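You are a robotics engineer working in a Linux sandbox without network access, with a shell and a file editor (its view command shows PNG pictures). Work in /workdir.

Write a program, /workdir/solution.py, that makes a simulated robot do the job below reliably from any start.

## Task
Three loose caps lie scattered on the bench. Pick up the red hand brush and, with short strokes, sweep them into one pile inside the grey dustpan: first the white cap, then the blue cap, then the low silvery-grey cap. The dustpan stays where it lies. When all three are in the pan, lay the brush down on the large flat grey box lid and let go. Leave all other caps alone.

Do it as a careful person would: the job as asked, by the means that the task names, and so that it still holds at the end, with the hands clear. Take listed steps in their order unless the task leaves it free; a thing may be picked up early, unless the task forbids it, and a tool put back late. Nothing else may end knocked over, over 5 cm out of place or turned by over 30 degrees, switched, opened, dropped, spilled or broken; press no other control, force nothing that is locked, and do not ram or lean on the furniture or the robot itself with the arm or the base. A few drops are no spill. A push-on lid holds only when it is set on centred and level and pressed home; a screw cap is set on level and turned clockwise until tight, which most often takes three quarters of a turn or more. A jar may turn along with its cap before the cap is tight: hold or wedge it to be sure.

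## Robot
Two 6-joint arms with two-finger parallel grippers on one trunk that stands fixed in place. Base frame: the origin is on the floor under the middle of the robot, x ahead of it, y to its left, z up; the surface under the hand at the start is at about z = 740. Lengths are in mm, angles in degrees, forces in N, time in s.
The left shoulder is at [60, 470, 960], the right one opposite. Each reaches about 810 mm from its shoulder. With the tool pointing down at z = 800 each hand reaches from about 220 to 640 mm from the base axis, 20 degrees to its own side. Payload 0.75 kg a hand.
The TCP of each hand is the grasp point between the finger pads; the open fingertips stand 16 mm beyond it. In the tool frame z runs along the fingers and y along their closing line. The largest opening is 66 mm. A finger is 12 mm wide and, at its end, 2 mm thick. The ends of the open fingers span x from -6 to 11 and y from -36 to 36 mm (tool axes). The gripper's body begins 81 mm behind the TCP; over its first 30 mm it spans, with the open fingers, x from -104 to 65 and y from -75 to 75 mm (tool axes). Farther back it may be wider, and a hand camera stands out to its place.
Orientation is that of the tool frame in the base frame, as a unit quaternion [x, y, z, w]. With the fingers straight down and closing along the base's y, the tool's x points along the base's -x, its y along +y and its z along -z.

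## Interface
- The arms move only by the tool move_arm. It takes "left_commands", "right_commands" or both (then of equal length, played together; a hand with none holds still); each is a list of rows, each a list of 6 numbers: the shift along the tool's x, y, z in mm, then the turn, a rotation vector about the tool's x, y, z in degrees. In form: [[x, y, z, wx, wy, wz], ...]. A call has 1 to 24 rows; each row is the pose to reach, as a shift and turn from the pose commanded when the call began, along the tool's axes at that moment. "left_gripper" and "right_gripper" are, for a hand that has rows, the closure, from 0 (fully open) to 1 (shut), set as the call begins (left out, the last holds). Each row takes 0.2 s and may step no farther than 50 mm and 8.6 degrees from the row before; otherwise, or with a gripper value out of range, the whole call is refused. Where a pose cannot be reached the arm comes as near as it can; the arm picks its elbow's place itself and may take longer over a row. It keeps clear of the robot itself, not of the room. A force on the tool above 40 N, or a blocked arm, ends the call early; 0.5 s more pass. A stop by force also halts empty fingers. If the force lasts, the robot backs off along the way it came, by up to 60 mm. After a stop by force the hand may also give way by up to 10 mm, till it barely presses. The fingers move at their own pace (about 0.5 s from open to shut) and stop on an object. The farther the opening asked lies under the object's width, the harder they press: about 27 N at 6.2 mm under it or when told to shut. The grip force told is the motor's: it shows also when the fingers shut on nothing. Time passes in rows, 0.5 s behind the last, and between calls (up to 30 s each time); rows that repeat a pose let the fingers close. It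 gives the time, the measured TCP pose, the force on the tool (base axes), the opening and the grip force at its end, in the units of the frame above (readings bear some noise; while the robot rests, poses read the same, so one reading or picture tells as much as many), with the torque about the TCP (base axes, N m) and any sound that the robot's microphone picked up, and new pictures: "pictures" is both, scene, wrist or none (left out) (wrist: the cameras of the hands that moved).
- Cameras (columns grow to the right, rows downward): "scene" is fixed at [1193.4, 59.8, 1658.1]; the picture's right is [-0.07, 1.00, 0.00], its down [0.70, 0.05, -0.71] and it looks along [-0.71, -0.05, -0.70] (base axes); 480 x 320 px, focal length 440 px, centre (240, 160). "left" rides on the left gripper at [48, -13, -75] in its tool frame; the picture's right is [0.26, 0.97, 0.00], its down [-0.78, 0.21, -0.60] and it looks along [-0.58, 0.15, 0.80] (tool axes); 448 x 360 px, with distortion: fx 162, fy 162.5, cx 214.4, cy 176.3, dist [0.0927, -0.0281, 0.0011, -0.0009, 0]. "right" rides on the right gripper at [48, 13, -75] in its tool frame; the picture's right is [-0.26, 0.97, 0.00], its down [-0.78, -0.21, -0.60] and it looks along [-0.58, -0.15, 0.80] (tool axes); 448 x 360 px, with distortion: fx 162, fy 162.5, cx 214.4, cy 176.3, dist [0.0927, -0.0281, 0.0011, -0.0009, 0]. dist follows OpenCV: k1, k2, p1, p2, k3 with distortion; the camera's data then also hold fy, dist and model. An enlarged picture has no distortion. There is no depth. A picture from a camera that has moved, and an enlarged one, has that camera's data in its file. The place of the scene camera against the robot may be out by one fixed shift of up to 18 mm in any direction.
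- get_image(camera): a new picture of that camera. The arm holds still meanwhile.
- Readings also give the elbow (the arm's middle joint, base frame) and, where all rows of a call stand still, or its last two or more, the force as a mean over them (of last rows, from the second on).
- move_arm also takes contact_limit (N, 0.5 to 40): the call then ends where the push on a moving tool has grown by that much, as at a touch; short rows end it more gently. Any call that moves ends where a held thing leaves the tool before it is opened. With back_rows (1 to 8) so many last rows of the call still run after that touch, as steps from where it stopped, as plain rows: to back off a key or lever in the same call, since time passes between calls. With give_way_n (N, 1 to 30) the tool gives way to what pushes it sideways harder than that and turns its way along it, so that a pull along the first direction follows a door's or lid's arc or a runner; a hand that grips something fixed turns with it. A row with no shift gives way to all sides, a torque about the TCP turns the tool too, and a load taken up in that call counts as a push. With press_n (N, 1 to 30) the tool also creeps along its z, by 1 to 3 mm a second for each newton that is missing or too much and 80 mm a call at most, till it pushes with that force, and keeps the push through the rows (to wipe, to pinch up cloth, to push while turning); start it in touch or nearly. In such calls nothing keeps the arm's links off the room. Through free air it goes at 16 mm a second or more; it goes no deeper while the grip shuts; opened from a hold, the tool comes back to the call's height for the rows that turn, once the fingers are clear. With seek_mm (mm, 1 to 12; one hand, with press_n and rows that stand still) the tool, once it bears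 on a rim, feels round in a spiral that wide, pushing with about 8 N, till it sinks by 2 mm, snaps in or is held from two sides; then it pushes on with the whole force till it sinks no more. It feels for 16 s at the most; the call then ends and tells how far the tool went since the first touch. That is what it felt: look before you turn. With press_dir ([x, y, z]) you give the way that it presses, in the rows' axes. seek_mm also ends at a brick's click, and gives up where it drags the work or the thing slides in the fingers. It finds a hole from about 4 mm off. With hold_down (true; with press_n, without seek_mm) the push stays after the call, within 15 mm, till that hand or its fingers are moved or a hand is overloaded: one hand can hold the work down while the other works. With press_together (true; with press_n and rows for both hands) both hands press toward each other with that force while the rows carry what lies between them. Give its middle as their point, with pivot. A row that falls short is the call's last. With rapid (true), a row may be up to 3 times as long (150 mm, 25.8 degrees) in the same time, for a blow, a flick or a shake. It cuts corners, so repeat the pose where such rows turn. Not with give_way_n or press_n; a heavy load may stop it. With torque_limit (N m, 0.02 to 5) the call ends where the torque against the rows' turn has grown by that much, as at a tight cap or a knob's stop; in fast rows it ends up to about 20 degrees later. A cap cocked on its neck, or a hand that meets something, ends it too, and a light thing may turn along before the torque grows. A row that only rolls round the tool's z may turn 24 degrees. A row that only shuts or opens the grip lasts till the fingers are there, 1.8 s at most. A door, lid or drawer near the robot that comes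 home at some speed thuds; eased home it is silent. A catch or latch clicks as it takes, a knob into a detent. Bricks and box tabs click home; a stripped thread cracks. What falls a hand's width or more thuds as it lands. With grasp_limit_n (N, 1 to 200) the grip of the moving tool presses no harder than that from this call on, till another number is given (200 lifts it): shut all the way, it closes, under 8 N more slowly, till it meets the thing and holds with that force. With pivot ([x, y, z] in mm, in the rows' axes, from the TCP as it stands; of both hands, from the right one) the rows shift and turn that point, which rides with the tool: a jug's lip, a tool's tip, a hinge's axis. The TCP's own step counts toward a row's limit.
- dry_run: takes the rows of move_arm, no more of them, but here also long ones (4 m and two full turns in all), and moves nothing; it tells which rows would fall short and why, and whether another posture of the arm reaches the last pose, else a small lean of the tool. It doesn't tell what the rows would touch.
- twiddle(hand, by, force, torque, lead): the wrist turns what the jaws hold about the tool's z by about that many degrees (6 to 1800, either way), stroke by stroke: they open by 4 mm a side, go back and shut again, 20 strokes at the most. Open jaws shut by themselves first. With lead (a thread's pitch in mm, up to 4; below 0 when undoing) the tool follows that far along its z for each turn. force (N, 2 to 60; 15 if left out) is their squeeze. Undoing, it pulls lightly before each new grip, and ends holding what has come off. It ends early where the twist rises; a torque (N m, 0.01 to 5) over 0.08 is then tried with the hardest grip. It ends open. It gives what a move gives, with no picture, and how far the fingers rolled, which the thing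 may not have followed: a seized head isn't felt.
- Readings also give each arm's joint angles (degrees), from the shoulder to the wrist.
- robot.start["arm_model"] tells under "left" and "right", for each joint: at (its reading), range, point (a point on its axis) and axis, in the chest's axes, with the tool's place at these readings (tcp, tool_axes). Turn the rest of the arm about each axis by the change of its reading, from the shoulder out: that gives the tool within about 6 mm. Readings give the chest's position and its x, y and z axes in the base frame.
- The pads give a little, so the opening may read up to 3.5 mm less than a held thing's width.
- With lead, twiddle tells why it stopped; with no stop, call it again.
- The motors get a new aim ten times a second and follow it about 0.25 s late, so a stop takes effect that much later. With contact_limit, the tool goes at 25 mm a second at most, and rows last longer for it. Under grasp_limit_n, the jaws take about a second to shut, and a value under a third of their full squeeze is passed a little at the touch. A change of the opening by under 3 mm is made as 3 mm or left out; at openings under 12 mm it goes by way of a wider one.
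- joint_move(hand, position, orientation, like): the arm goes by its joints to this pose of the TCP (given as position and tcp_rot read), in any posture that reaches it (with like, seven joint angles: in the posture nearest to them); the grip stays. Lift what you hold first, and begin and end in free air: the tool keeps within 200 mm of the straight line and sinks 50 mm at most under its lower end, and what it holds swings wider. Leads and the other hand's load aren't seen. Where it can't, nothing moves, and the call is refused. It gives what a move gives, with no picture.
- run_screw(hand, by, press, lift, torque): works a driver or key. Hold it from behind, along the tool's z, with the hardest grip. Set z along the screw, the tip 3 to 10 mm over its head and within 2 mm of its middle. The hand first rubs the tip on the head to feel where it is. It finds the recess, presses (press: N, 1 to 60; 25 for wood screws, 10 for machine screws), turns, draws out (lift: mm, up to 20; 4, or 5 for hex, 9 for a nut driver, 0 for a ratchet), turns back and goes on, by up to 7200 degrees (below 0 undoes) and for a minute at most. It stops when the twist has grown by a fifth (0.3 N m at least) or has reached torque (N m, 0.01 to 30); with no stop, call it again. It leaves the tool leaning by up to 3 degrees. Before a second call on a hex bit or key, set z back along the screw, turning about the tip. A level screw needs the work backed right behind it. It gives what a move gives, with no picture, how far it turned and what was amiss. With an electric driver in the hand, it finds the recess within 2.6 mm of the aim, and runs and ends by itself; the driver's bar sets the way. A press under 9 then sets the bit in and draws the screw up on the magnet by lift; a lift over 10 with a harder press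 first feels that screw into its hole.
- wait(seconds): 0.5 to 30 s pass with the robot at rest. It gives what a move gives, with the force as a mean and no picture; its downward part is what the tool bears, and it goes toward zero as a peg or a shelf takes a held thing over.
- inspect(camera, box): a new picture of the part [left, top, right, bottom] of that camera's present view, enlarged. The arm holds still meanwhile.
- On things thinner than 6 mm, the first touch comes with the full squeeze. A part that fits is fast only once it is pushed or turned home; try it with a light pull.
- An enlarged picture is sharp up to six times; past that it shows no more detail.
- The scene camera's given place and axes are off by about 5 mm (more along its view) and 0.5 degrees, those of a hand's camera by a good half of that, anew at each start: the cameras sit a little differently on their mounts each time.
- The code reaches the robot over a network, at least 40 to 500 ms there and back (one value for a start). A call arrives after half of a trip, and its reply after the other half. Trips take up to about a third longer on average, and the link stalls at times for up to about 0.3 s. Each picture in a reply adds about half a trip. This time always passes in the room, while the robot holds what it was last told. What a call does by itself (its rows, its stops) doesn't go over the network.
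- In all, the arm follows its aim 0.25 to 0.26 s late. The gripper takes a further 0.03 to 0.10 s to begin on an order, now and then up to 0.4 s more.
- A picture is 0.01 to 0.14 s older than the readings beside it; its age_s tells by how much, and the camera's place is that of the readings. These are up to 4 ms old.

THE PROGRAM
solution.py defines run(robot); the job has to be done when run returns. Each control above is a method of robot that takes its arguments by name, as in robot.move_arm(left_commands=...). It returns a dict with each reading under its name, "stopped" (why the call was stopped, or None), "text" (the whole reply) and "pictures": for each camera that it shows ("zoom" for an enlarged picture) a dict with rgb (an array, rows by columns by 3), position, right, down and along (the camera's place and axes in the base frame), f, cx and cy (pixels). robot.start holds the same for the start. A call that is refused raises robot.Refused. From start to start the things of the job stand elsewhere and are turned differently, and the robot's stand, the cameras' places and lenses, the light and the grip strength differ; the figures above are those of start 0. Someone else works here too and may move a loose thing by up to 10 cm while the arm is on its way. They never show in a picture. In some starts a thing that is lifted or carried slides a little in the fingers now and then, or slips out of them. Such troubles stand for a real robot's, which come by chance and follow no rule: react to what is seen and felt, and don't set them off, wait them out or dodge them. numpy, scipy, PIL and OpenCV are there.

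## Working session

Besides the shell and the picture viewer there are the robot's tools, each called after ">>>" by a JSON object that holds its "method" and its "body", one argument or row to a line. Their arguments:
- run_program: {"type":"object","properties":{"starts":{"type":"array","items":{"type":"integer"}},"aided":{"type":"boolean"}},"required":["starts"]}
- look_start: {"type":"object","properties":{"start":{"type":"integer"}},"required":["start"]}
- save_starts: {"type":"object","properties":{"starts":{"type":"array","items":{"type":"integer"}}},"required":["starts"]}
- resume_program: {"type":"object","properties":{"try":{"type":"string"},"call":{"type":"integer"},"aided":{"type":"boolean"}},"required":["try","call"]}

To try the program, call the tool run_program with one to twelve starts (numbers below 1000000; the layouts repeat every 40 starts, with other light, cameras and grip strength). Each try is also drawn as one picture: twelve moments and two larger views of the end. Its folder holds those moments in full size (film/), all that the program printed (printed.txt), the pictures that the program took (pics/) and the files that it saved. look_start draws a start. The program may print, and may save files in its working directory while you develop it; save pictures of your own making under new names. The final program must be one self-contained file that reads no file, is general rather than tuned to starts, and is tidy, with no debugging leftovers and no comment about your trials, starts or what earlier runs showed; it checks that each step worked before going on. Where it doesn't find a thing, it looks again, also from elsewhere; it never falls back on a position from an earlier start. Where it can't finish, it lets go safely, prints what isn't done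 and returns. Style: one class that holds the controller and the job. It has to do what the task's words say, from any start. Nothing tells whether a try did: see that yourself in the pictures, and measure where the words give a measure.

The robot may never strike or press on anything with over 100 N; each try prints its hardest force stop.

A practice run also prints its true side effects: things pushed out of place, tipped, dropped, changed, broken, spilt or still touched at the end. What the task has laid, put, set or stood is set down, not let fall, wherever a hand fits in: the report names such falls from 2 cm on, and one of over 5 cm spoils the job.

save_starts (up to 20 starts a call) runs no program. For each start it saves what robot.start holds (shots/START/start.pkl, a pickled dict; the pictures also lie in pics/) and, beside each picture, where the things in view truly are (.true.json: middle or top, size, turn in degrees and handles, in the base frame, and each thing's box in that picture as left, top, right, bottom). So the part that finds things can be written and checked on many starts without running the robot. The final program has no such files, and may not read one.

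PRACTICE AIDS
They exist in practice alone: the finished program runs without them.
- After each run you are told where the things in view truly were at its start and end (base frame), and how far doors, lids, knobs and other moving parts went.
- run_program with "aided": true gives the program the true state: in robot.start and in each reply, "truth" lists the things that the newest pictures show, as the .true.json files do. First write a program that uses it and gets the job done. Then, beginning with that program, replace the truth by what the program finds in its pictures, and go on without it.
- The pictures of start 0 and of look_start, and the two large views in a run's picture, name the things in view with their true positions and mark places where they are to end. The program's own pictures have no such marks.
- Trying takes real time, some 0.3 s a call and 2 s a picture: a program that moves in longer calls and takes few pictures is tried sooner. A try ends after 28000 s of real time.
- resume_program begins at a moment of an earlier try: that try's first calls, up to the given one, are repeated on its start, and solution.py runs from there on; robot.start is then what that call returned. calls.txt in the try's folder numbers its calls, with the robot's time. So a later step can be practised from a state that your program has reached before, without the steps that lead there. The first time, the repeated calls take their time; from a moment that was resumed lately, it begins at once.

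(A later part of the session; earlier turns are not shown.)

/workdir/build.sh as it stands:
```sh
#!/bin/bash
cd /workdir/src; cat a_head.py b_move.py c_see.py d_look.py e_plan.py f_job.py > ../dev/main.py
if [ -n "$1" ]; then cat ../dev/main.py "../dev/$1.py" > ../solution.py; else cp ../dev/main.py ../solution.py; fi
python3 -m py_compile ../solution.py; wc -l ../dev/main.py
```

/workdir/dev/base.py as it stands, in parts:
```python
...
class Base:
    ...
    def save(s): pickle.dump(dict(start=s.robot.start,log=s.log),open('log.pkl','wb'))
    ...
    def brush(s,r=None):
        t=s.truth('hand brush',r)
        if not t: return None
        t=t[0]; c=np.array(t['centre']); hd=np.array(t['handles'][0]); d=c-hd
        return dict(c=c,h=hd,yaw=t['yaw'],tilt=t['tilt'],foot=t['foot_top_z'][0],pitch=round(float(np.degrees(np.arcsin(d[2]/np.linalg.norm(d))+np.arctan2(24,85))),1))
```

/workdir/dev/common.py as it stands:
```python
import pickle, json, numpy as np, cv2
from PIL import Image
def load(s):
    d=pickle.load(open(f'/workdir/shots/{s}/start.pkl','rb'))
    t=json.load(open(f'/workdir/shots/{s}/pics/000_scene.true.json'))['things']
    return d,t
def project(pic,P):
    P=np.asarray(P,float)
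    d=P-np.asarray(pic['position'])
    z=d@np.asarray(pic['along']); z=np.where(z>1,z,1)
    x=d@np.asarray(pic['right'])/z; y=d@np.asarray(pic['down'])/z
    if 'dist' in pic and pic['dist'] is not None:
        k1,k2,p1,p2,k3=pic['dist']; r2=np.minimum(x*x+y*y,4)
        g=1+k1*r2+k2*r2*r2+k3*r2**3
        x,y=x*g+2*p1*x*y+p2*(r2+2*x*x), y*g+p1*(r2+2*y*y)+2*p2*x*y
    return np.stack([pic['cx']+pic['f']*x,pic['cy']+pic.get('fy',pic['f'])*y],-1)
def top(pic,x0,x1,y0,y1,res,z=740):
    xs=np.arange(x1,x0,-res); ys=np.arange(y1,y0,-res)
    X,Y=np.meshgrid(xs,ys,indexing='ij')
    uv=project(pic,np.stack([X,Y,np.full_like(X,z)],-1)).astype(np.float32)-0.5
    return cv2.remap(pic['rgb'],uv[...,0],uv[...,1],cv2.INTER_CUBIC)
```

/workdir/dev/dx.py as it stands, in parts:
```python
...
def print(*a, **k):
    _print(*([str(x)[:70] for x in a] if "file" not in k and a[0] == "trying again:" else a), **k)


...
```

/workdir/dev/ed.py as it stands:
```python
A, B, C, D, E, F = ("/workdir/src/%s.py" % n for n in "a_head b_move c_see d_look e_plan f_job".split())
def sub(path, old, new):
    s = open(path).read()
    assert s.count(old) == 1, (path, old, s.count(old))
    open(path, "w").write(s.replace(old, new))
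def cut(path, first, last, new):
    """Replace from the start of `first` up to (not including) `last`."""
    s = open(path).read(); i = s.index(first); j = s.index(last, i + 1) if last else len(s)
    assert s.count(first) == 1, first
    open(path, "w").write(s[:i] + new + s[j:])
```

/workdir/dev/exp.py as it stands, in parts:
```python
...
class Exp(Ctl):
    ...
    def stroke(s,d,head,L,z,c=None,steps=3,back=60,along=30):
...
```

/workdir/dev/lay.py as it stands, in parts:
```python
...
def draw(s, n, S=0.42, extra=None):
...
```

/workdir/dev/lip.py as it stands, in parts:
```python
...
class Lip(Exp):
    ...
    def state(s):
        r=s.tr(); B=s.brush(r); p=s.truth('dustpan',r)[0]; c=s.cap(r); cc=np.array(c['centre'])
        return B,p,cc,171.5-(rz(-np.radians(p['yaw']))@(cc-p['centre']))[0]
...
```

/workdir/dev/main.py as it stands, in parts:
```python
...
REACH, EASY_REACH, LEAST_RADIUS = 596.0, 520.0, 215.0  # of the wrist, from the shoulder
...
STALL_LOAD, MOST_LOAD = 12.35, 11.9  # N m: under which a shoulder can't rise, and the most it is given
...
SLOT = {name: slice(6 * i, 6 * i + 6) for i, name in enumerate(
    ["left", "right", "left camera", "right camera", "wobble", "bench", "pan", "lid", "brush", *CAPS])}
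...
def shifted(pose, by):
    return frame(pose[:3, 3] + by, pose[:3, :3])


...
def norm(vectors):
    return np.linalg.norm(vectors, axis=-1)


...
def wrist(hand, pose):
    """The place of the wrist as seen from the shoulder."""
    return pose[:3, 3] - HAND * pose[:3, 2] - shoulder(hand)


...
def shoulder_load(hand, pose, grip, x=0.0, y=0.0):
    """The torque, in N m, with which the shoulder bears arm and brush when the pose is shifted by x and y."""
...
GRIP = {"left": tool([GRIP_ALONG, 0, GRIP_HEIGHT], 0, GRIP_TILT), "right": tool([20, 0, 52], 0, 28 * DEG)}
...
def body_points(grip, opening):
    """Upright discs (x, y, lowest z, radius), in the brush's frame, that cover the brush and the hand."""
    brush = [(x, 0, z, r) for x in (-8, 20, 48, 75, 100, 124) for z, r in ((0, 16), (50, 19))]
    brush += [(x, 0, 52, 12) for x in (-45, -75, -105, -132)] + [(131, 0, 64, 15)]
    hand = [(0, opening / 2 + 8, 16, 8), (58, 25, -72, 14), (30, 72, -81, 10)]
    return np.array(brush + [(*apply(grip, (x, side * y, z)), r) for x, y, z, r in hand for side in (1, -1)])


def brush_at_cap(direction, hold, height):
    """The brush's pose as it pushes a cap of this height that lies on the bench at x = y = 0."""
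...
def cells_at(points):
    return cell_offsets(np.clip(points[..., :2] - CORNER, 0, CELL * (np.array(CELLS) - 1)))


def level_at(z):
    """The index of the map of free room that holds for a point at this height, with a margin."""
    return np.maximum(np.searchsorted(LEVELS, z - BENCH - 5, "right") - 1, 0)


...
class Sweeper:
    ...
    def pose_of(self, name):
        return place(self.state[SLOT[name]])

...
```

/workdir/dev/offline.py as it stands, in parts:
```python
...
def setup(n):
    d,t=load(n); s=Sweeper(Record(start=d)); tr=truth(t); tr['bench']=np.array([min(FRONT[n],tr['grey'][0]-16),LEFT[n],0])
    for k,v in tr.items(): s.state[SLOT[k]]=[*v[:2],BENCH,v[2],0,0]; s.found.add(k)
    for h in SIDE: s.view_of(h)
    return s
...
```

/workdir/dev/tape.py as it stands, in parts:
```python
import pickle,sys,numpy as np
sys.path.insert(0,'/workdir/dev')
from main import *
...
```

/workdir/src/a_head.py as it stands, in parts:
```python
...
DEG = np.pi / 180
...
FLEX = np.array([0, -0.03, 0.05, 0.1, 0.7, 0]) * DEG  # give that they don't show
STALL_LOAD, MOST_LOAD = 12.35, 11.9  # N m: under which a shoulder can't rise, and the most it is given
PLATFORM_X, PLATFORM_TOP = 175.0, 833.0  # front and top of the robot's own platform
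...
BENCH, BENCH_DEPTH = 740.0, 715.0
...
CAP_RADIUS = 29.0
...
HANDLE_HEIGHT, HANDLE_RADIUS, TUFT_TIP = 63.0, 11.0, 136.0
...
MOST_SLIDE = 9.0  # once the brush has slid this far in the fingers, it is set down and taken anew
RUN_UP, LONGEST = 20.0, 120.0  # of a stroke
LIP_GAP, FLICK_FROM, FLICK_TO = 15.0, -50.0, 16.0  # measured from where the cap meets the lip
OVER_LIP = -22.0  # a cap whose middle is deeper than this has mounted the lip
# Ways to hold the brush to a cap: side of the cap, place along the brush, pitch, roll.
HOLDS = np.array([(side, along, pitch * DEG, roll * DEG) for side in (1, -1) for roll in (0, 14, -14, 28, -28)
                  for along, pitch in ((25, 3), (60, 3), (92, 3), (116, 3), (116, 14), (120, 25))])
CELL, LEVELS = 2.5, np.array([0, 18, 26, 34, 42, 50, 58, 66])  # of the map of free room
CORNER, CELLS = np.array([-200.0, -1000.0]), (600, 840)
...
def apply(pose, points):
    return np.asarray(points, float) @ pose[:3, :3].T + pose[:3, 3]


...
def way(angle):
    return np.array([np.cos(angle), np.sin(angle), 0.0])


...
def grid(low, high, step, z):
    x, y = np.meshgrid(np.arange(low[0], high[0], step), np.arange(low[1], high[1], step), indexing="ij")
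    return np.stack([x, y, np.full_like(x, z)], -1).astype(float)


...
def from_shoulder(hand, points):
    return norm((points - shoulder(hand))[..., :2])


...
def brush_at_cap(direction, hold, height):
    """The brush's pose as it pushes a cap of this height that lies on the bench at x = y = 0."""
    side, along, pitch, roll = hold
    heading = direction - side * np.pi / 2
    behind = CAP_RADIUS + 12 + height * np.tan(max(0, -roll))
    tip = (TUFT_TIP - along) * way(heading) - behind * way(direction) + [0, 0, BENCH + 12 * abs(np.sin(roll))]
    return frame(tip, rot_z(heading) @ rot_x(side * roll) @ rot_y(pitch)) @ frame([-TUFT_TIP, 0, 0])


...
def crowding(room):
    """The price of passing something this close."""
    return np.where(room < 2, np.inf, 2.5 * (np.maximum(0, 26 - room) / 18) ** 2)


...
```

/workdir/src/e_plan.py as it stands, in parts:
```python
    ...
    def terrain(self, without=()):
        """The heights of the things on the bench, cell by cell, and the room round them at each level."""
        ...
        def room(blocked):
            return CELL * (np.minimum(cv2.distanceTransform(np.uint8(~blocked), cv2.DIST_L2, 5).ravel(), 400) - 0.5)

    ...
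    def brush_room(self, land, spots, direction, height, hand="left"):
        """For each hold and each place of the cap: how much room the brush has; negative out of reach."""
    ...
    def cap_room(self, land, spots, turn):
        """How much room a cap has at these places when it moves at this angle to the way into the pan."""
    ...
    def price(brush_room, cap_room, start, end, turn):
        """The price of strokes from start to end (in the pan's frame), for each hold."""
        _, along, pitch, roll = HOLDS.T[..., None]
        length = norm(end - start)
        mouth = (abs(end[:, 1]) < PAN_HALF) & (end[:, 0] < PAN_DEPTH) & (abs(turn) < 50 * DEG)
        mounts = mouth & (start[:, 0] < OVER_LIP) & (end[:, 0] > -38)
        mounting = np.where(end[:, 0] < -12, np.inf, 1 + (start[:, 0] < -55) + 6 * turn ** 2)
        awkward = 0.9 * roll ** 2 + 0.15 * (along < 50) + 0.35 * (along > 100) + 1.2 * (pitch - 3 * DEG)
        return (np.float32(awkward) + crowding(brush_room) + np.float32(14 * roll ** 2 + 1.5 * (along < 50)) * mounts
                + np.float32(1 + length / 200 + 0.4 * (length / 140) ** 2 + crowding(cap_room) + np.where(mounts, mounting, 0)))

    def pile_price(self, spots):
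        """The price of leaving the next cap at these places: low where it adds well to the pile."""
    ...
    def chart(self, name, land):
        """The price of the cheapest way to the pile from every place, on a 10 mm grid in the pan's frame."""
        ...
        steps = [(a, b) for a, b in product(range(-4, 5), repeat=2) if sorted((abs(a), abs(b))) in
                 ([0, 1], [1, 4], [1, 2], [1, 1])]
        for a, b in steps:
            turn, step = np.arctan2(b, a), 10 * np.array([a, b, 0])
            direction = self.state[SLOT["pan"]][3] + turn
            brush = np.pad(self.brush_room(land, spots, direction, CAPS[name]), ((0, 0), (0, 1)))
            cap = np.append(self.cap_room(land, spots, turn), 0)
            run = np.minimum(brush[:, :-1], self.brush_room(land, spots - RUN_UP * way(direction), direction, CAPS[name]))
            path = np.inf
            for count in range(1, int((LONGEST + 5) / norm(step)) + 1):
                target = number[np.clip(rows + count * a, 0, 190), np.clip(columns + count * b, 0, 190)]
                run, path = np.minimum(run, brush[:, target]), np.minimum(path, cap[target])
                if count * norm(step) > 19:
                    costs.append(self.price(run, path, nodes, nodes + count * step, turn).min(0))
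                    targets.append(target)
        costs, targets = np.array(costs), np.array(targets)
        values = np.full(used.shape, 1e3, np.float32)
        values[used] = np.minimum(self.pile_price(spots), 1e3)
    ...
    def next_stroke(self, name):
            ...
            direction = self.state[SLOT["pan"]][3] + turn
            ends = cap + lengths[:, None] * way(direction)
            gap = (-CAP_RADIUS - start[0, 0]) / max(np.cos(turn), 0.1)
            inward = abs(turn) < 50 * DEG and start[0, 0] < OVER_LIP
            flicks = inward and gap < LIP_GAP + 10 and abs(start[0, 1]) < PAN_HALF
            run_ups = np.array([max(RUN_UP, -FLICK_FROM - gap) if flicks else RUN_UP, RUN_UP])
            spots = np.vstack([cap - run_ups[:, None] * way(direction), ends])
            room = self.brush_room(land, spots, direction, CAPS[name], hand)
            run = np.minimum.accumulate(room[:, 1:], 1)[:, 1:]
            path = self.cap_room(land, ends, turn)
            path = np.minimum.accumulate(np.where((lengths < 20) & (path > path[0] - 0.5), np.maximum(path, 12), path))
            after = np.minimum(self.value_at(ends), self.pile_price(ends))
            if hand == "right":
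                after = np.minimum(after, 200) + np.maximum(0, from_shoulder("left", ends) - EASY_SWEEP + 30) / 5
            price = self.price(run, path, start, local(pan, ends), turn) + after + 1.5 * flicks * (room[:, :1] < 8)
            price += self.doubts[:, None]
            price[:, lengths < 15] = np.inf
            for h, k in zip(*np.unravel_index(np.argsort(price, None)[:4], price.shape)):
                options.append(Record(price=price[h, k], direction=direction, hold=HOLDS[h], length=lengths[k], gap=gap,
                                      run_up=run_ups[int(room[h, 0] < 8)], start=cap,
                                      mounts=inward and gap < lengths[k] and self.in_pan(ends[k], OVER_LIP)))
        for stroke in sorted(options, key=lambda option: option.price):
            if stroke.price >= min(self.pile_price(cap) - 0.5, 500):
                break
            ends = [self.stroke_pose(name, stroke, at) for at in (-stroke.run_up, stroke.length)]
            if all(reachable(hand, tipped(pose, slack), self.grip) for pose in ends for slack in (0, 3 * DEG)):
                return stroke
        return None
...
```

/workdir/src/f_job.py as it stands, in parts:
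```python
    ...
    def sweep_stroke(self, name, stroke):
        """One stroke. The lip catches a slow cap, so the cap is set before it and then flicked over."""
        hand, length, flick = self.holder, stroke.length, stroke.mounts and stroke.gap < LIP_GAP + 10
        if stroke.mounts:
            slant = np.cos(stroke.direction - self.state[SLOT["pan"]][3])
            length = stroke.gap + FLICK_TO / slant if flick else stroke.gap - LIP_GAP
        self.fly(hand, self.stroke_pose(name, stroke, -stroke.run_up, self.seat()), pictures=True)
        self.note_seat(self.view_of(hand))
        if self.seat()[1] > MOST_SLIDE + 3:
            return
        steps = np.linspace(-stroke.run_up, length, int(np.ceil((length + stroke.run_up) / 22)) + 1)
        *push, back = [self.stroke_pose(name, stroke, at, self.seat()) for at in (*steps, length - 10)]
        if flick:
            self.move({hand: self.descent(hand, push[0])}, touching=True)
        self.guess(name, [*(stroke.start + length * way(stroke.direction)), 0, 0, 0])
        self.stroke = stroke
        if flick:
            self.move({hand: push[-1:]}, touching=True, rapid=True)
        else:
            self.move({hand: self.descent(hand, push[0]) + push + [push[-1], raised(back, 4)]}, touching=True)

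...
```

```bash
cd /workdir && cat > /tmp/e5.py <<'E'
import sys; sys.path.insert(0,'/workdir/dev')
from ed import *
cut(A,"# Ways to hold the brush to a cap","CELL, LEVELS",'''# Ways to hold the brush to a cap: quarter turns from its heading to the stroke, place along it, pitch, roll.
# In the last ones its tip dips into the cap and drags it, for places with no room beside the cap.
HOLDS = np.array([(side, along, pitch * DEG, roll * DEG) for side in (1, -1) for roll in (0, 14, -14, 28, -28)
                  for along, pitch in ((25, 3), (60, 3), (92, 3), (116, 3), (116, 14), (120, 25))]
                 + [(side / 3, DIPPED, pitch * DEG, 0) for side in range(-5, 7) for pitch in (18, 28)])
DRAGS = HOLDS[:, 1] == DIPPED
''')
sub(A,"RUN_UP, LONGEST =","DIPPED = 128.0  # the place along the brush of a cap that its tip dips into\nRUN_UP, LONGEST =")
sub(A,'''    behind = CAP_RADIUS + 12 + height * np.tan(max(0, -roll))
    tip = (TUFT_TIP - along) * way(heading) - behind * way(direction) + [0, 0, BENCH + 12 * abs(np.sin(roll))]
''','''    behind, z = CAP_RADIUS + 12 + height * np.tan(max(0, -roll)), 12 * abs(np.sin(roll))
    if along == DIPPED:
        behind, z = 0, max(1, height - 5 - 37 * np.tan(pitch))
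    tip = (TUFT_TIP - along) * way(heading) - behind * way(direction) + [0, 0, BENCH + z]
''')
sub(E,'''0.35 * (along > 100) + 1.2 * (pitch - 3 * DEG)
        return (np.float32(awkward) + crowding(brush_room) + np.float32(14 * roll ** 2 + 1.5 * (along < 50)) * mounts
''','''0.35 * (along > 100) + 1.2 * (pitch - 3 * DEG)
        awkward += (along == DIPPED) * (3 + 0.5 * abs(side))
        unfit = 14 * roll ** 2 + 1.5 * (along < 50) + 8 * (pitch - 3 * DEG) + 1e3 * (along == DIPPED)
        return (np.float32(awkward) + crowding(brush_room) + np.float32(unfit) * mounts
''')
sub(E,"_, along, pitch, roll = HOLDS.T","side, along, pitch, roll = HOLDS.T")
sub(E,'''            path = np.inf
''','''            run[DRAGS], path = brush[DRAGS, :-1], np.inf
''')
sub(E,'''            run = np.minimum.accumulate(room[:, 1:], 1)[:, 1:]
''','''            room[DRAGS, :2] = room[DRAGS, 2:3]
            run = np.minimum.accumulate(room[:, 1:], 1)[:, 1:]
''')
sub(E,"run_up=run_ups[int(room[h, 0] < 8)], start=cap,","run_up=0 if DRAGS[h] else run_ups[int(room[h, 0] < 8)], start=cap, drags=DRAGS[h],")
sub(F,'''        steps = np.linspace(-stroke.run_up, length, int(np.ceil((length + stroke.run_up) / 22)) + 1)
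''','''        steps = np.linspace(-stroke.run_up, length + 7 * stroke.drags, int(np.ceil((length + stroke.run_up) / 22)) + 1)
''')
sub(F,"for at in (*steps, length - 10)]","for at in (*steps, length - 10 * (not stroke.drags))]")
E
python3 /tmp/e5.py; ./build.sh dbg; cd dev; export OMP_NUM_THREADS=1; (python3 offline2.py 35v 4v 10 31 17 > /tmp/o1.txt 2>&1 &  python3 offline2.py 37v 18v 33 > /tmp/o2.txt 2>&1; wait); cat /tmp/o1.txt /tmp/o2.txt | grep -v "^left blue\|^left grey" | cut -c1-120
```

```text
1659 ../dev/main.py
right white [ 593. -123.] [-68.6 370.2] dir 99 turn -59 L 120 [  0.7 128.   18.    0. ] False 25.2
left white [568.7  -2.5] [ -4.6 265.3] dir 40 turn -119 L 120 [ 1. 60.  3.  0.] False 19.0
left white [664.1  76.8] [-67.1 158.1] dir 70 turn -90 L 120 [  1. 120.  25. -14.] False 16.8
left white [709.5 189.6] [-71.2  36.6] dir 114 turn -45 L 45 [  1. 116.  14. -28.] False 13.9
left white [686.2 230.2] [-35.4   6.4] dir 114 turn -45 L 31 [  1.  60.   3. -14.] True 12.7
left white [674.3 260.2] [-13.9 -17.6] dir 175 turn 15 L 120 [ -1. 120.  25. -28.] False 4.6
left white [552.9 264.4] [101.6  19.8] dir 137 turn -22 L 45 [  1.  25.   3. -14.] False 1.5
35 | 1  6 [137.   0.] |    8 [ 99. -20.] |    9 [88. 37.] 28s
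 4 | white FAIL after {'left': 0, 'right': 0} 3s
10 | white FAIL after {'left': 0, 'right': 0} 3s
31 | white FAIL after {'left': 0, 'right': 1} 3s
17 |   10 [145.   8.] |    8 [104. -37.] |    9 [88. 10.] 29s
right white [ 619. -124.] [317.2 284.7] dir 119 turn -105 L 120 [ 1. 60.  3.  0.] False 202.0
37 | white FAIL after {'left': 0, 'right': 1} 4s
left white [566. -70.] [194.6 335.7] dir 142 turn -45 L 120 [ -1.7 128.   18.    0. ] False 52.2
left white [470.1   0.5] [281.1 254. ] dir 96 turn -90 L 55 [  1.  25.   3. -14.] False 45.8
left white [465.5  51.8] [279.5 202.6] dir 126 turn -60 L 120 [  1. 120.  25. -14.] False 43.9
left white [399.3 150.4] [333.2  96.6] dir 157 turn -29 L 55 [  1. 120.  25. -14.] False 41.2
left white [347.6 173.6] [381.7  67.3] dir 104 turn -82 L 120 [  0. 128.  28.   0.] False 39.0
left white [322.4 298.2] [391.5 -59.5] dir 81 turn -105 L 115 [  0. 128.  18.   0.] False 31.8
left white [335.6 415.3] [ 364.1 -174.1] dir 6 turn -180 L 115 [  1.  60.   3. -28.] False 26.3
left white [451.3 428.5] [ 247.7 -173.1] dir 22 turn -165 L 120 [  1. 116.   3.   0.] False 24.2
left white [565.8 475. ] [ 128.3 -205.2] dir -8 turn 165 L 80 [ 1. 92.  3. 14.] False 21.9
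left white [648.3 462.3] [  48.  -182.6] dir 0 turn 172 L 115 [  1. 116.  14.  28.] False 20.1
left white [763.3 462.4] [ -66.1 -168.7] dir -90 turn 82 L 110 [ -1. 120.  25.   0.] False 16.9
left white [762.4 352.5] [-51.8 -59.7] dir -150 turn 22 L 42 [ -1. 116.  14. -28.] True 13.4
left white [723.5 332.2] [-10.8 -44.3] dir -143 turn 29 L 105 [ -1. 120.  25. -14.] False 4.4
left white [640.2 268.8] [79.6  8.4] dir -173 turn 0 L 65 [ -1.  60.   3. -14.] False 1.6
18 |   14 [144.   6.] |   13 [101.  50.] |   13 [92.  7.] 40s
33 | white FAIL after {'left': 0, 'right': 0} 3s
```

```bash
cd /workdir/dev && cat > gap.py <<'E'
from lay import *
ims=[]
for n in map(int,sys.argv[1:]):
    s=setup(n); s.holder="left"; land=s.terrain(["white"]); c=s.chart("white",land)
    nodes=apply(c.pan,grid((-950,-950),(951,951),10,0)); fin=c.values<500
    spots=nodes[(s.cap_room(land,nodes,0)>0)&(from_shoulder("left",nodes)<900)]
    can=np.array([(s.brush_room(land,spots,d*DEG,26)>2) for d in range(0,360,30)])
    drag=can[:,DRAGS].any((0,1)); push=can[:,~DRAGS].any((0,1))
    def extra(d,P):
        for p in spots[push]: x,y=P(p); d.rectangle([x-2,y-2,x+2,y+2],fill=(255,220,120))
        for p in spots[drag]: x,y=P(p); d.rectangle([x-2,y-2,x+2,y+2],fill=(120,200,255))
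        for p in nodes[fin]: x,y=P(p); d.rectangle([x-2,y-2,x+2,y+2],fill=(0,160,0))
    ims.append(np.array(draw(s,n,0.8,extra))[100:,330:900])
Image.fromarray(np.hstack(ims)).save("/workdir/pics/z.png")
E
OMP_NUM_THREADS=1 python3 gap.py 4 37 10
```

```text
(no output)
```

View /workdir/pics/z.png

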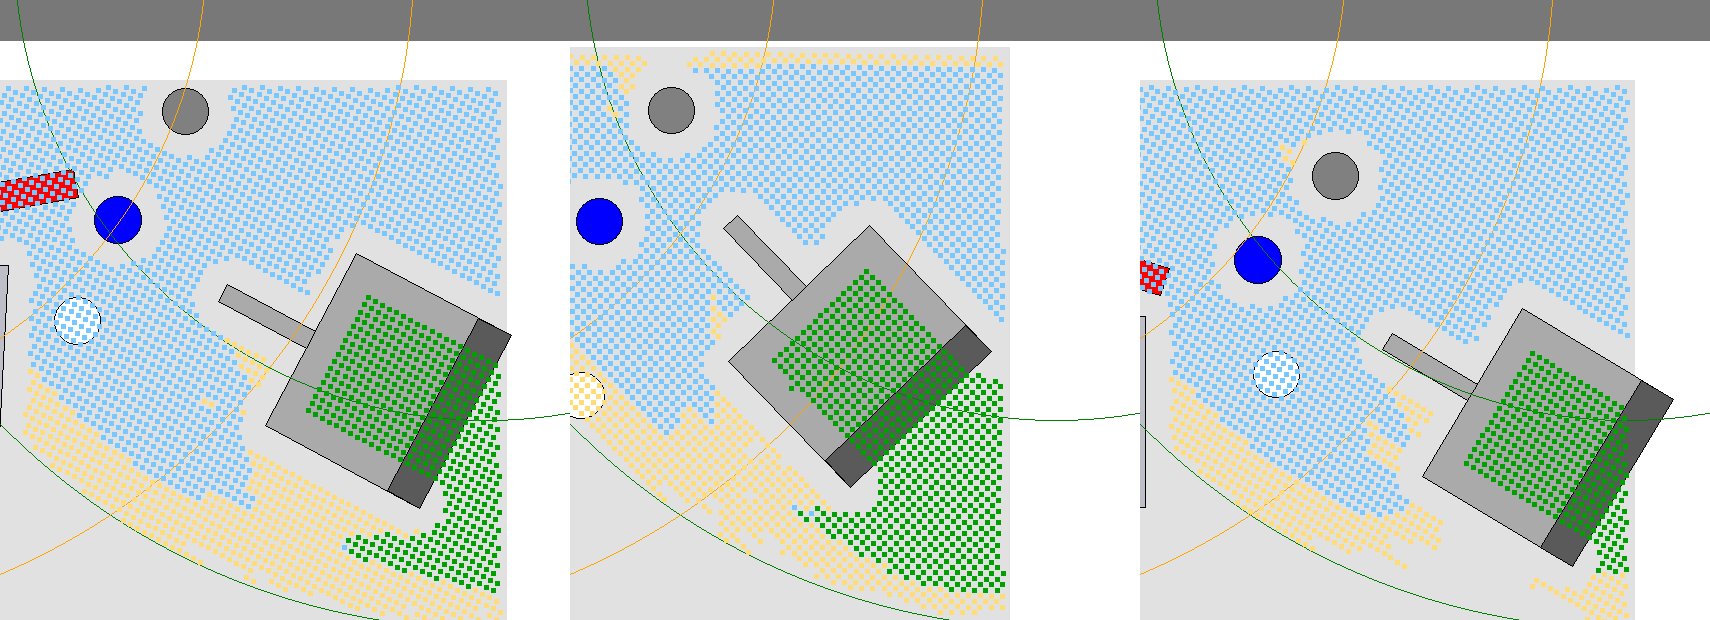

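```bash
cd /workdir && sed -i 's/((25, 3), (60, 3), (92, 3), (116, 3), (116, 14), (120, 25))/((25, 3), (60, 3), (92, 3), (116, 3), (56, 7), (116, 14), (120, 25))/' src/a_head.py && ./build.sh dbg && cd dev && export OMP_NUM_THREADS=1; (python3 offline2.py 4v 10 > /tmp/o1.txt 2>&1 &  python3 offline2.py 37v > /tmp/o2.txt 2>&1; wait); cat /tmp/o1.txt /tmp/o2.txt | grep -v "^left blue" | cut -c1-120
```

```text
1659 ../dev/main.py
 4 | white FAIL after {'left': 0, 'right': 0} 3s
10 | white FAIL after {'left': 0, 'right': 0} 3s
right white [ 619. -124.] [317.2 284.7] dir 119 turn -105 L 120 [ 1. 60.  3.  0.] False 202.0
37 | white FAIL after {'left': 0, 'right': 1} 4s
```

```bash
cd /workdir/dev && cat > t2.py <<'E'
from offline import *
import main
for n,sgn in ((4,1),(37,1)):
    s=setup(n); s.holder="left"; land=s.terrain(["white"]); pan=s.pose_of("pan"); G=GRIP["left"]; body=body_points(G,21.5)
    for depth in (240,200,160,120,80,40):
        best=[]
        for side,along,pitch,turn in product(range(160,260,10),(0,25,45,60,80),(3,5,7,9),(-30,-15,0,15)):
            cap=apply(pan,(depth,sgn*side,0)); d=s.state[SLOT["pan"]][3]+np.pi+turn*DEG
            b=shifted(brush_at_cap(d,(1,along,pitch*DEG,0),26),cap*[1,1,0]); p=apply(b,body[:,:3]); lv=level_at(p[:,2])
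            r=np.where(lv<7,land.room[lv,cells_at(p)]-body[:,3],99); t=b@G
            a,c,e=r.min(),2*(REACH-norm(wrist("left",t))),100*(MOST_LOAD-shoulder_load("left",t,G))
            best.append((min(a,c,e),side,along,pitch,turn,a,c,e,r.argmin()))
        print(n,depth,np.array(max(best)))
E
OMP_NUM_THREADS=1 python3 t2.py
```

```text
4 240 [ 60.2 180.   80.    9.   15.   60.2 137.2  62.7   2. ]
4 200 [ 25.7 200.   80.    9.   15.   25.7 106.5  28.    0. ]
4 160 [  7.2 200.   45.    5.    0.    7.2 106.5   9.3   0. ]
4 120 [  5.7 220.   80.    5.   15.    5.7 102.7   6.9   0. ]
4 80 [  4.2 230.   80.    3.    0.    4.2 105.1   4.5   0. ]
4 40 [  0.2 180.   45.    3.   15.    0.2 105.5   1.5   0. ]
37 240 [ 60.7 190.   80.    7.   15.   60.7 154.4  69.9   2. ]
37 200 [ 28.2 210.   80.    7.   15.   28.2 116.1  28.4   0. ]
37 160 [  5.7 200.   60.    5.   15.    5.7 109.9  13.7   0. ]
37 120 [  2.3 220.   80.    5.   15.    5.7  99.6   2.3   0. ]
37 80 [ -1.3 160.   25.    3.   15.   -1.3 107.3   3.3   0. ]
37 40 [ -4.8 160.   45.    7.    0.   -4.8  86.2   3.6   0. ]
```

```bash
cd /workdir && sed -i 's/(116, 3), (56, 7), (116, 14)/(116, 3), (45, 5), (80, 5), (116, 14)/' src/a_head.py && ./build.sh dbg && cd dev && export OMP_NUM_THREADS=1; (python3 offline2.py 4v > /tmp/o1.txt 2>&1 &  python3 offline2.py 37v > /tmp/o2.txt 2>&1; wait); cat /tmp/o1.txt /tmp/o2.txt | grep -v "^left blue" | cut -c1-120; sed -i 's/12.35, 11.9/12.35, 12.05/' main.py;  (python3 offline2.py 4v > /tmp/o1.txt 2>&1 &  python3 offline2.py 37v > /tmp/o2.txt 2>&1; wait); cat /tmp/o1.txt /tmp/o2.txt | grep -v "^left blue\|^left grey" | cut -c1-120
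```

```text
1659 ../dev/main.py
 4 | white FAIL after {'left': 0, 'right': 0} 3s
right white [ 619. -124.] [317.2 284.7] dir 119 turn -105 L 120 [ 1. 60.  3.  0.] False 202.0
37 | white FAIL after {'left': 0, 'right': 1} 4s
 4 | white FAIL after {'left': 0, 'right': 0} 3s
right white [ 619. -124.] [317.2 284.7] dir 119 turn -105 L 120 [ 1. 60.  3.  0.] False 202.0
37 | white FAIL after {'left': 0, 'right': 1} 4s
```

```bash
cd /workdir && ./build.sh dbg && cd dev && cat > t3.py <<'E'
from offline import *
import main
main.HOLDS=np.array([(1,a,p*DEG,r*DEG) for r in (0,14,-14,-28) for a,p in ((0,3),(0,5),(25,3),(25,5),(45,3),(45,5),(60,3),(60,5),(60,7),(80,3),(80,5),(80,8),(100,3),(100,8),(116,8),(116,14),(120,20))])
for n in (4,37):
    s=setup(n); s.holder="left"; land=s.terrain(["white"]); pan=s.pose_of("pan")
    nodes=grid((-20,160),(261,281),20,0); spots=apply(pan,nodes).reshape(-1,3)
    for turn in (-15,0,15):
        d=s.state[SLOT["pan"]][3]+np.pi+turn*DEG
        r=s.brush_room(land,spots,d,26); print(n,turn,"depth -20..260 across, side 160..280 down")
        R=r.max(0).reshape(nodes.shape[:2]).T; H=r.argmax(0).reshape(nodes.shape[:2]).T
        for a,b in zip(R,H): print(" ".join("      ." if x<1 else "%2d:%3d/%d"%(min(x,99),main.HOLDS[h][1],min(9,round(main.HOLDS[h][2]/DEG))) for x,h in list(zip(a,b))[:12]))
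E
OMP_NUM_THREADS=1 python3 t3.py
```

```text
1659 ../dev/main.py
4 -15 depth -20..260 across, side 160..280 down
      .       .       .       .       .  1:  0/5       .       .  2:  0/5  2:  0/5  2:  0/5 11:  0/5
10:120/9       .       .       .       .       .       .       .       .       .       . 10:  0/3
16:120/9 11:120/9  8:120/9       .       .       .       .       .       .       .  8: 25/5  9: 25/5
 2:116/9       .  4:120/9  5:120/9  2:120/9  2: 60/5  4: 60/7  3: 60/7  2: 60/7  4: 60/7  6: 45/5  8: 45/5
      .       .       .       .  1: 80/3  3: 80/5  4: 80/5  4: 80/8  4: 80/8  5: 80/8  4: 80/8  3: 80/8
      .       .       .       .       .  5:100/3       .  2:100/8  4:100/8  4:100/8  4:100/8  2:100/8
      .       .       .       .       .       .       .       .       .  3:116/8  7:116/8  9:116/8
4 0 depth -20..260 across, side 160..280 down
      .       .       .       .       .       .       .       .  1:  0/5  3:  0/5  3:  0/5  9:120/9
 6:120/9  1:120/9       .       .       .       .       .       .  4: 25/5  9: 25/5  7: 25/5 14: 25/5
 7:120/9 13:120/9       .       .       .       .       .       .  4: 45/5  8: 45/5  7: 45/5 12: 45/5
      .       .       .       .       .       .       .       .       .  3: 60/5  4: 60/3 12:120/9
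      .       .       .       .       .       .       .       .       .  3: 80/5  4: 80/3 13:116/9
      .       .       .       .       .       .       .       .       .       .  4:100/3 12:116/8
      .       .       .       .       .       .       .       .       .       .       .       .
4 15 depth -20..260 across, side 160..280 down
      .       .       .       .  1: 25/3  1: 25/3  2: 25/5       .       .       .  1: 80/5 19:120/9
 5:120/9  3:120/9       .       .  1: 45/3  2: 45/5  2: 45/5  1: 45/5       .  3: 25/5  8:120/9 27:120/9
      .       .       .       .  3: 60/3  9: 60/3  7: 60/5  6: 60/7  6: 60/7  6: 60/7 12: 60/7 28:116/8
      .       .       .       .  4: 80/3  4: 80/3  7: 80/5  5: 80/5  6: 80/8  7: 80/8 15:116/8 31:116/8
      .       .       .       .  5:100/3       .       .       .  5:100/8  9:100/8 19:116/8 38:116/8
      .       .       .       .       .       .       .       .       .  1:116/8  7:100/3 12:116/8
      .       .       .       .       .       .       .       .       .       .       .       .
37 -15 depth -20..260 across, side 160..280 down
      .       .       .       .       .  2:  0/5       .       .       .       .       . 10:  0/5
12:120/9       .       .       .       .       .       .       .       .       .  2:  0/5 11:  0/3
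 2:116/9       .  9:120/9       .       .       .       .       .       .       .  9: 25/5 13: 25/5
      .       .       .       .  2:120/9       .       .  2: 60/7  3: 60/7  2: 60/7  6: 45/5 11: 45/5
      .       .       .       .       .       .       .       .  3: 80/8  3: 80/8  5: 80/8  4: 80/8
      .       .       .       .       .       .       .       .       .  5:100/8  3:100/8  3:100/8
      .       .       .       .       .       .       .       .       .       .  4:116/8  9:116/8
37 0 depth -20..260 across, side 160..280 down
      .       .       .       .       .       .       .       .       .  5:  0/5  9:  0/5 11:  0/5
 7:120/9       .       .       .       .       .       .       .       .  7: 25/5  6: 25/5 18: 25/5
      .       .       .       .       .       .       .       .       .  7: 45/5  7: 45/5 17: 45/5
      .       .       .       .       .       .       .       .  1: 60/5  5: 60/5  9: 60/5 12:120/9
      .       .       .       .       .       .       .       .  1: 80/5  5: 80/5  9: 80/5 11: 80/5
      .       .       .       .       .       .       .       .       .       .  4:100/3 12:116/8
      .       .       .       .       .       .       .       .       .       .       .       .
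37 15 depth -20..260 across, side 160..280 down
      .       .       .       .       .       .       .  2: 25/5       .       .  3: 25/5 19:100/8
      .       .       .       .       .  2: 45/3       .       .       .       .  7:120/9 28:120/9
      .       .       .       .       .       .       .  1: 60/5  3: 60/5  5: 60/3 13: 60/7 32:116/9
      .       .       .       .       .       .       .  2: 80/5  7: 80/5  6: 80/3 17:116/8 33:116/8
      .       .       .       .       .       .       .       .       .  6:100/3 17:116/8 36:116/8
      .       .       .       .       .       .       .       .       .       .  3:116/8 13:116/8
      .       .       .       .       .       .       .       .       .       .       .       .
```

```bash
cd /workdir && sed -i 's/(116, 3), (45, 5), (80, 5), (116, 14)/(116, 3), (116, 14)/' src/a_head.py && ./build.sh dbg && cd dev && export OMP_NUM_THREADS=1 && (python3 offline2.py $(seq 0 2 39) > /tmp/o1.txt 2>&1 &  python3 offline2.py $(seq 1 2 39) > /tmp/o2.txt 2>&1; wait); sort -n /tmp/o1.txt /tmp/o2.txt | sed -E 's/\[[^]]*\]//g; s/ +/ /g' | paste - - - 
```

```text
1659 ../dev/main.py
 0 | 6 | 4 | 4 20s	 1 | 11 | 9 | 7 32s	 2 | 8 | 7 | 5 26s
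 3 | 5 | 4 | 4 21s	 4 | white FAIL after {'left': 0, 'right': 0} 3s	 5 | 1 9 | 6 | 9 32s
 6 | 5 | 6 | 9 27s	 7 | 9 | 6 | 9 29s	 8 | 5 | 3 | 4 20s
 9 | 7 | 5 | 5 25s	10 | white FAIL after {'left': 0, 'right': 0} 3s	11 | 5 | 5 | 8 25s
12 | 6 | 4 | 4 21s	13 | 11 | 8 | 9 34s	14 | 9 | 6 | 6 29s
15 | 9 | 8 | 6 30s	16 | 6 | 4 | 6 22s	17 | 10 | 8 | 9 34s
18 | 14 | 13 | 13 44s	19 | 8 | 6 | 5 26s	20 | 5 | 3 | 6 22s
21 | 9 | 8 | 6 31s	22 | 8 | 5 | 5 25s	23 | 9 | 7 | 8 32s
24 | 2 8 | 8 | 7 31s	25 | 8 | 6 | 5 27s	26 | 9 | 8 | 8 33s
27 | 9 | 5 | 5 27s	28 | 5 | 4 | 4 22s	29 | 2 8 | 5 | 5 27s
30 | 11 | 8 | 7 32s	31 | white FAIL after {'left': 0, 'right': 1} 4s	32 | 7 | 7 | 7 28s
33 | white FAIL after {'left': 0, 'right': 0} 3s	34 | 8 | 6 | 5 26s	35 | 1 6 | 8 | 9 31s
36 | 9 | 7 | 4 27s	37 | white FAIL after {'left': 0, 'right': 1} 4s	38 | 5 | 5 | 6 23s
39 | 11 | 8 | 7 31s		
```

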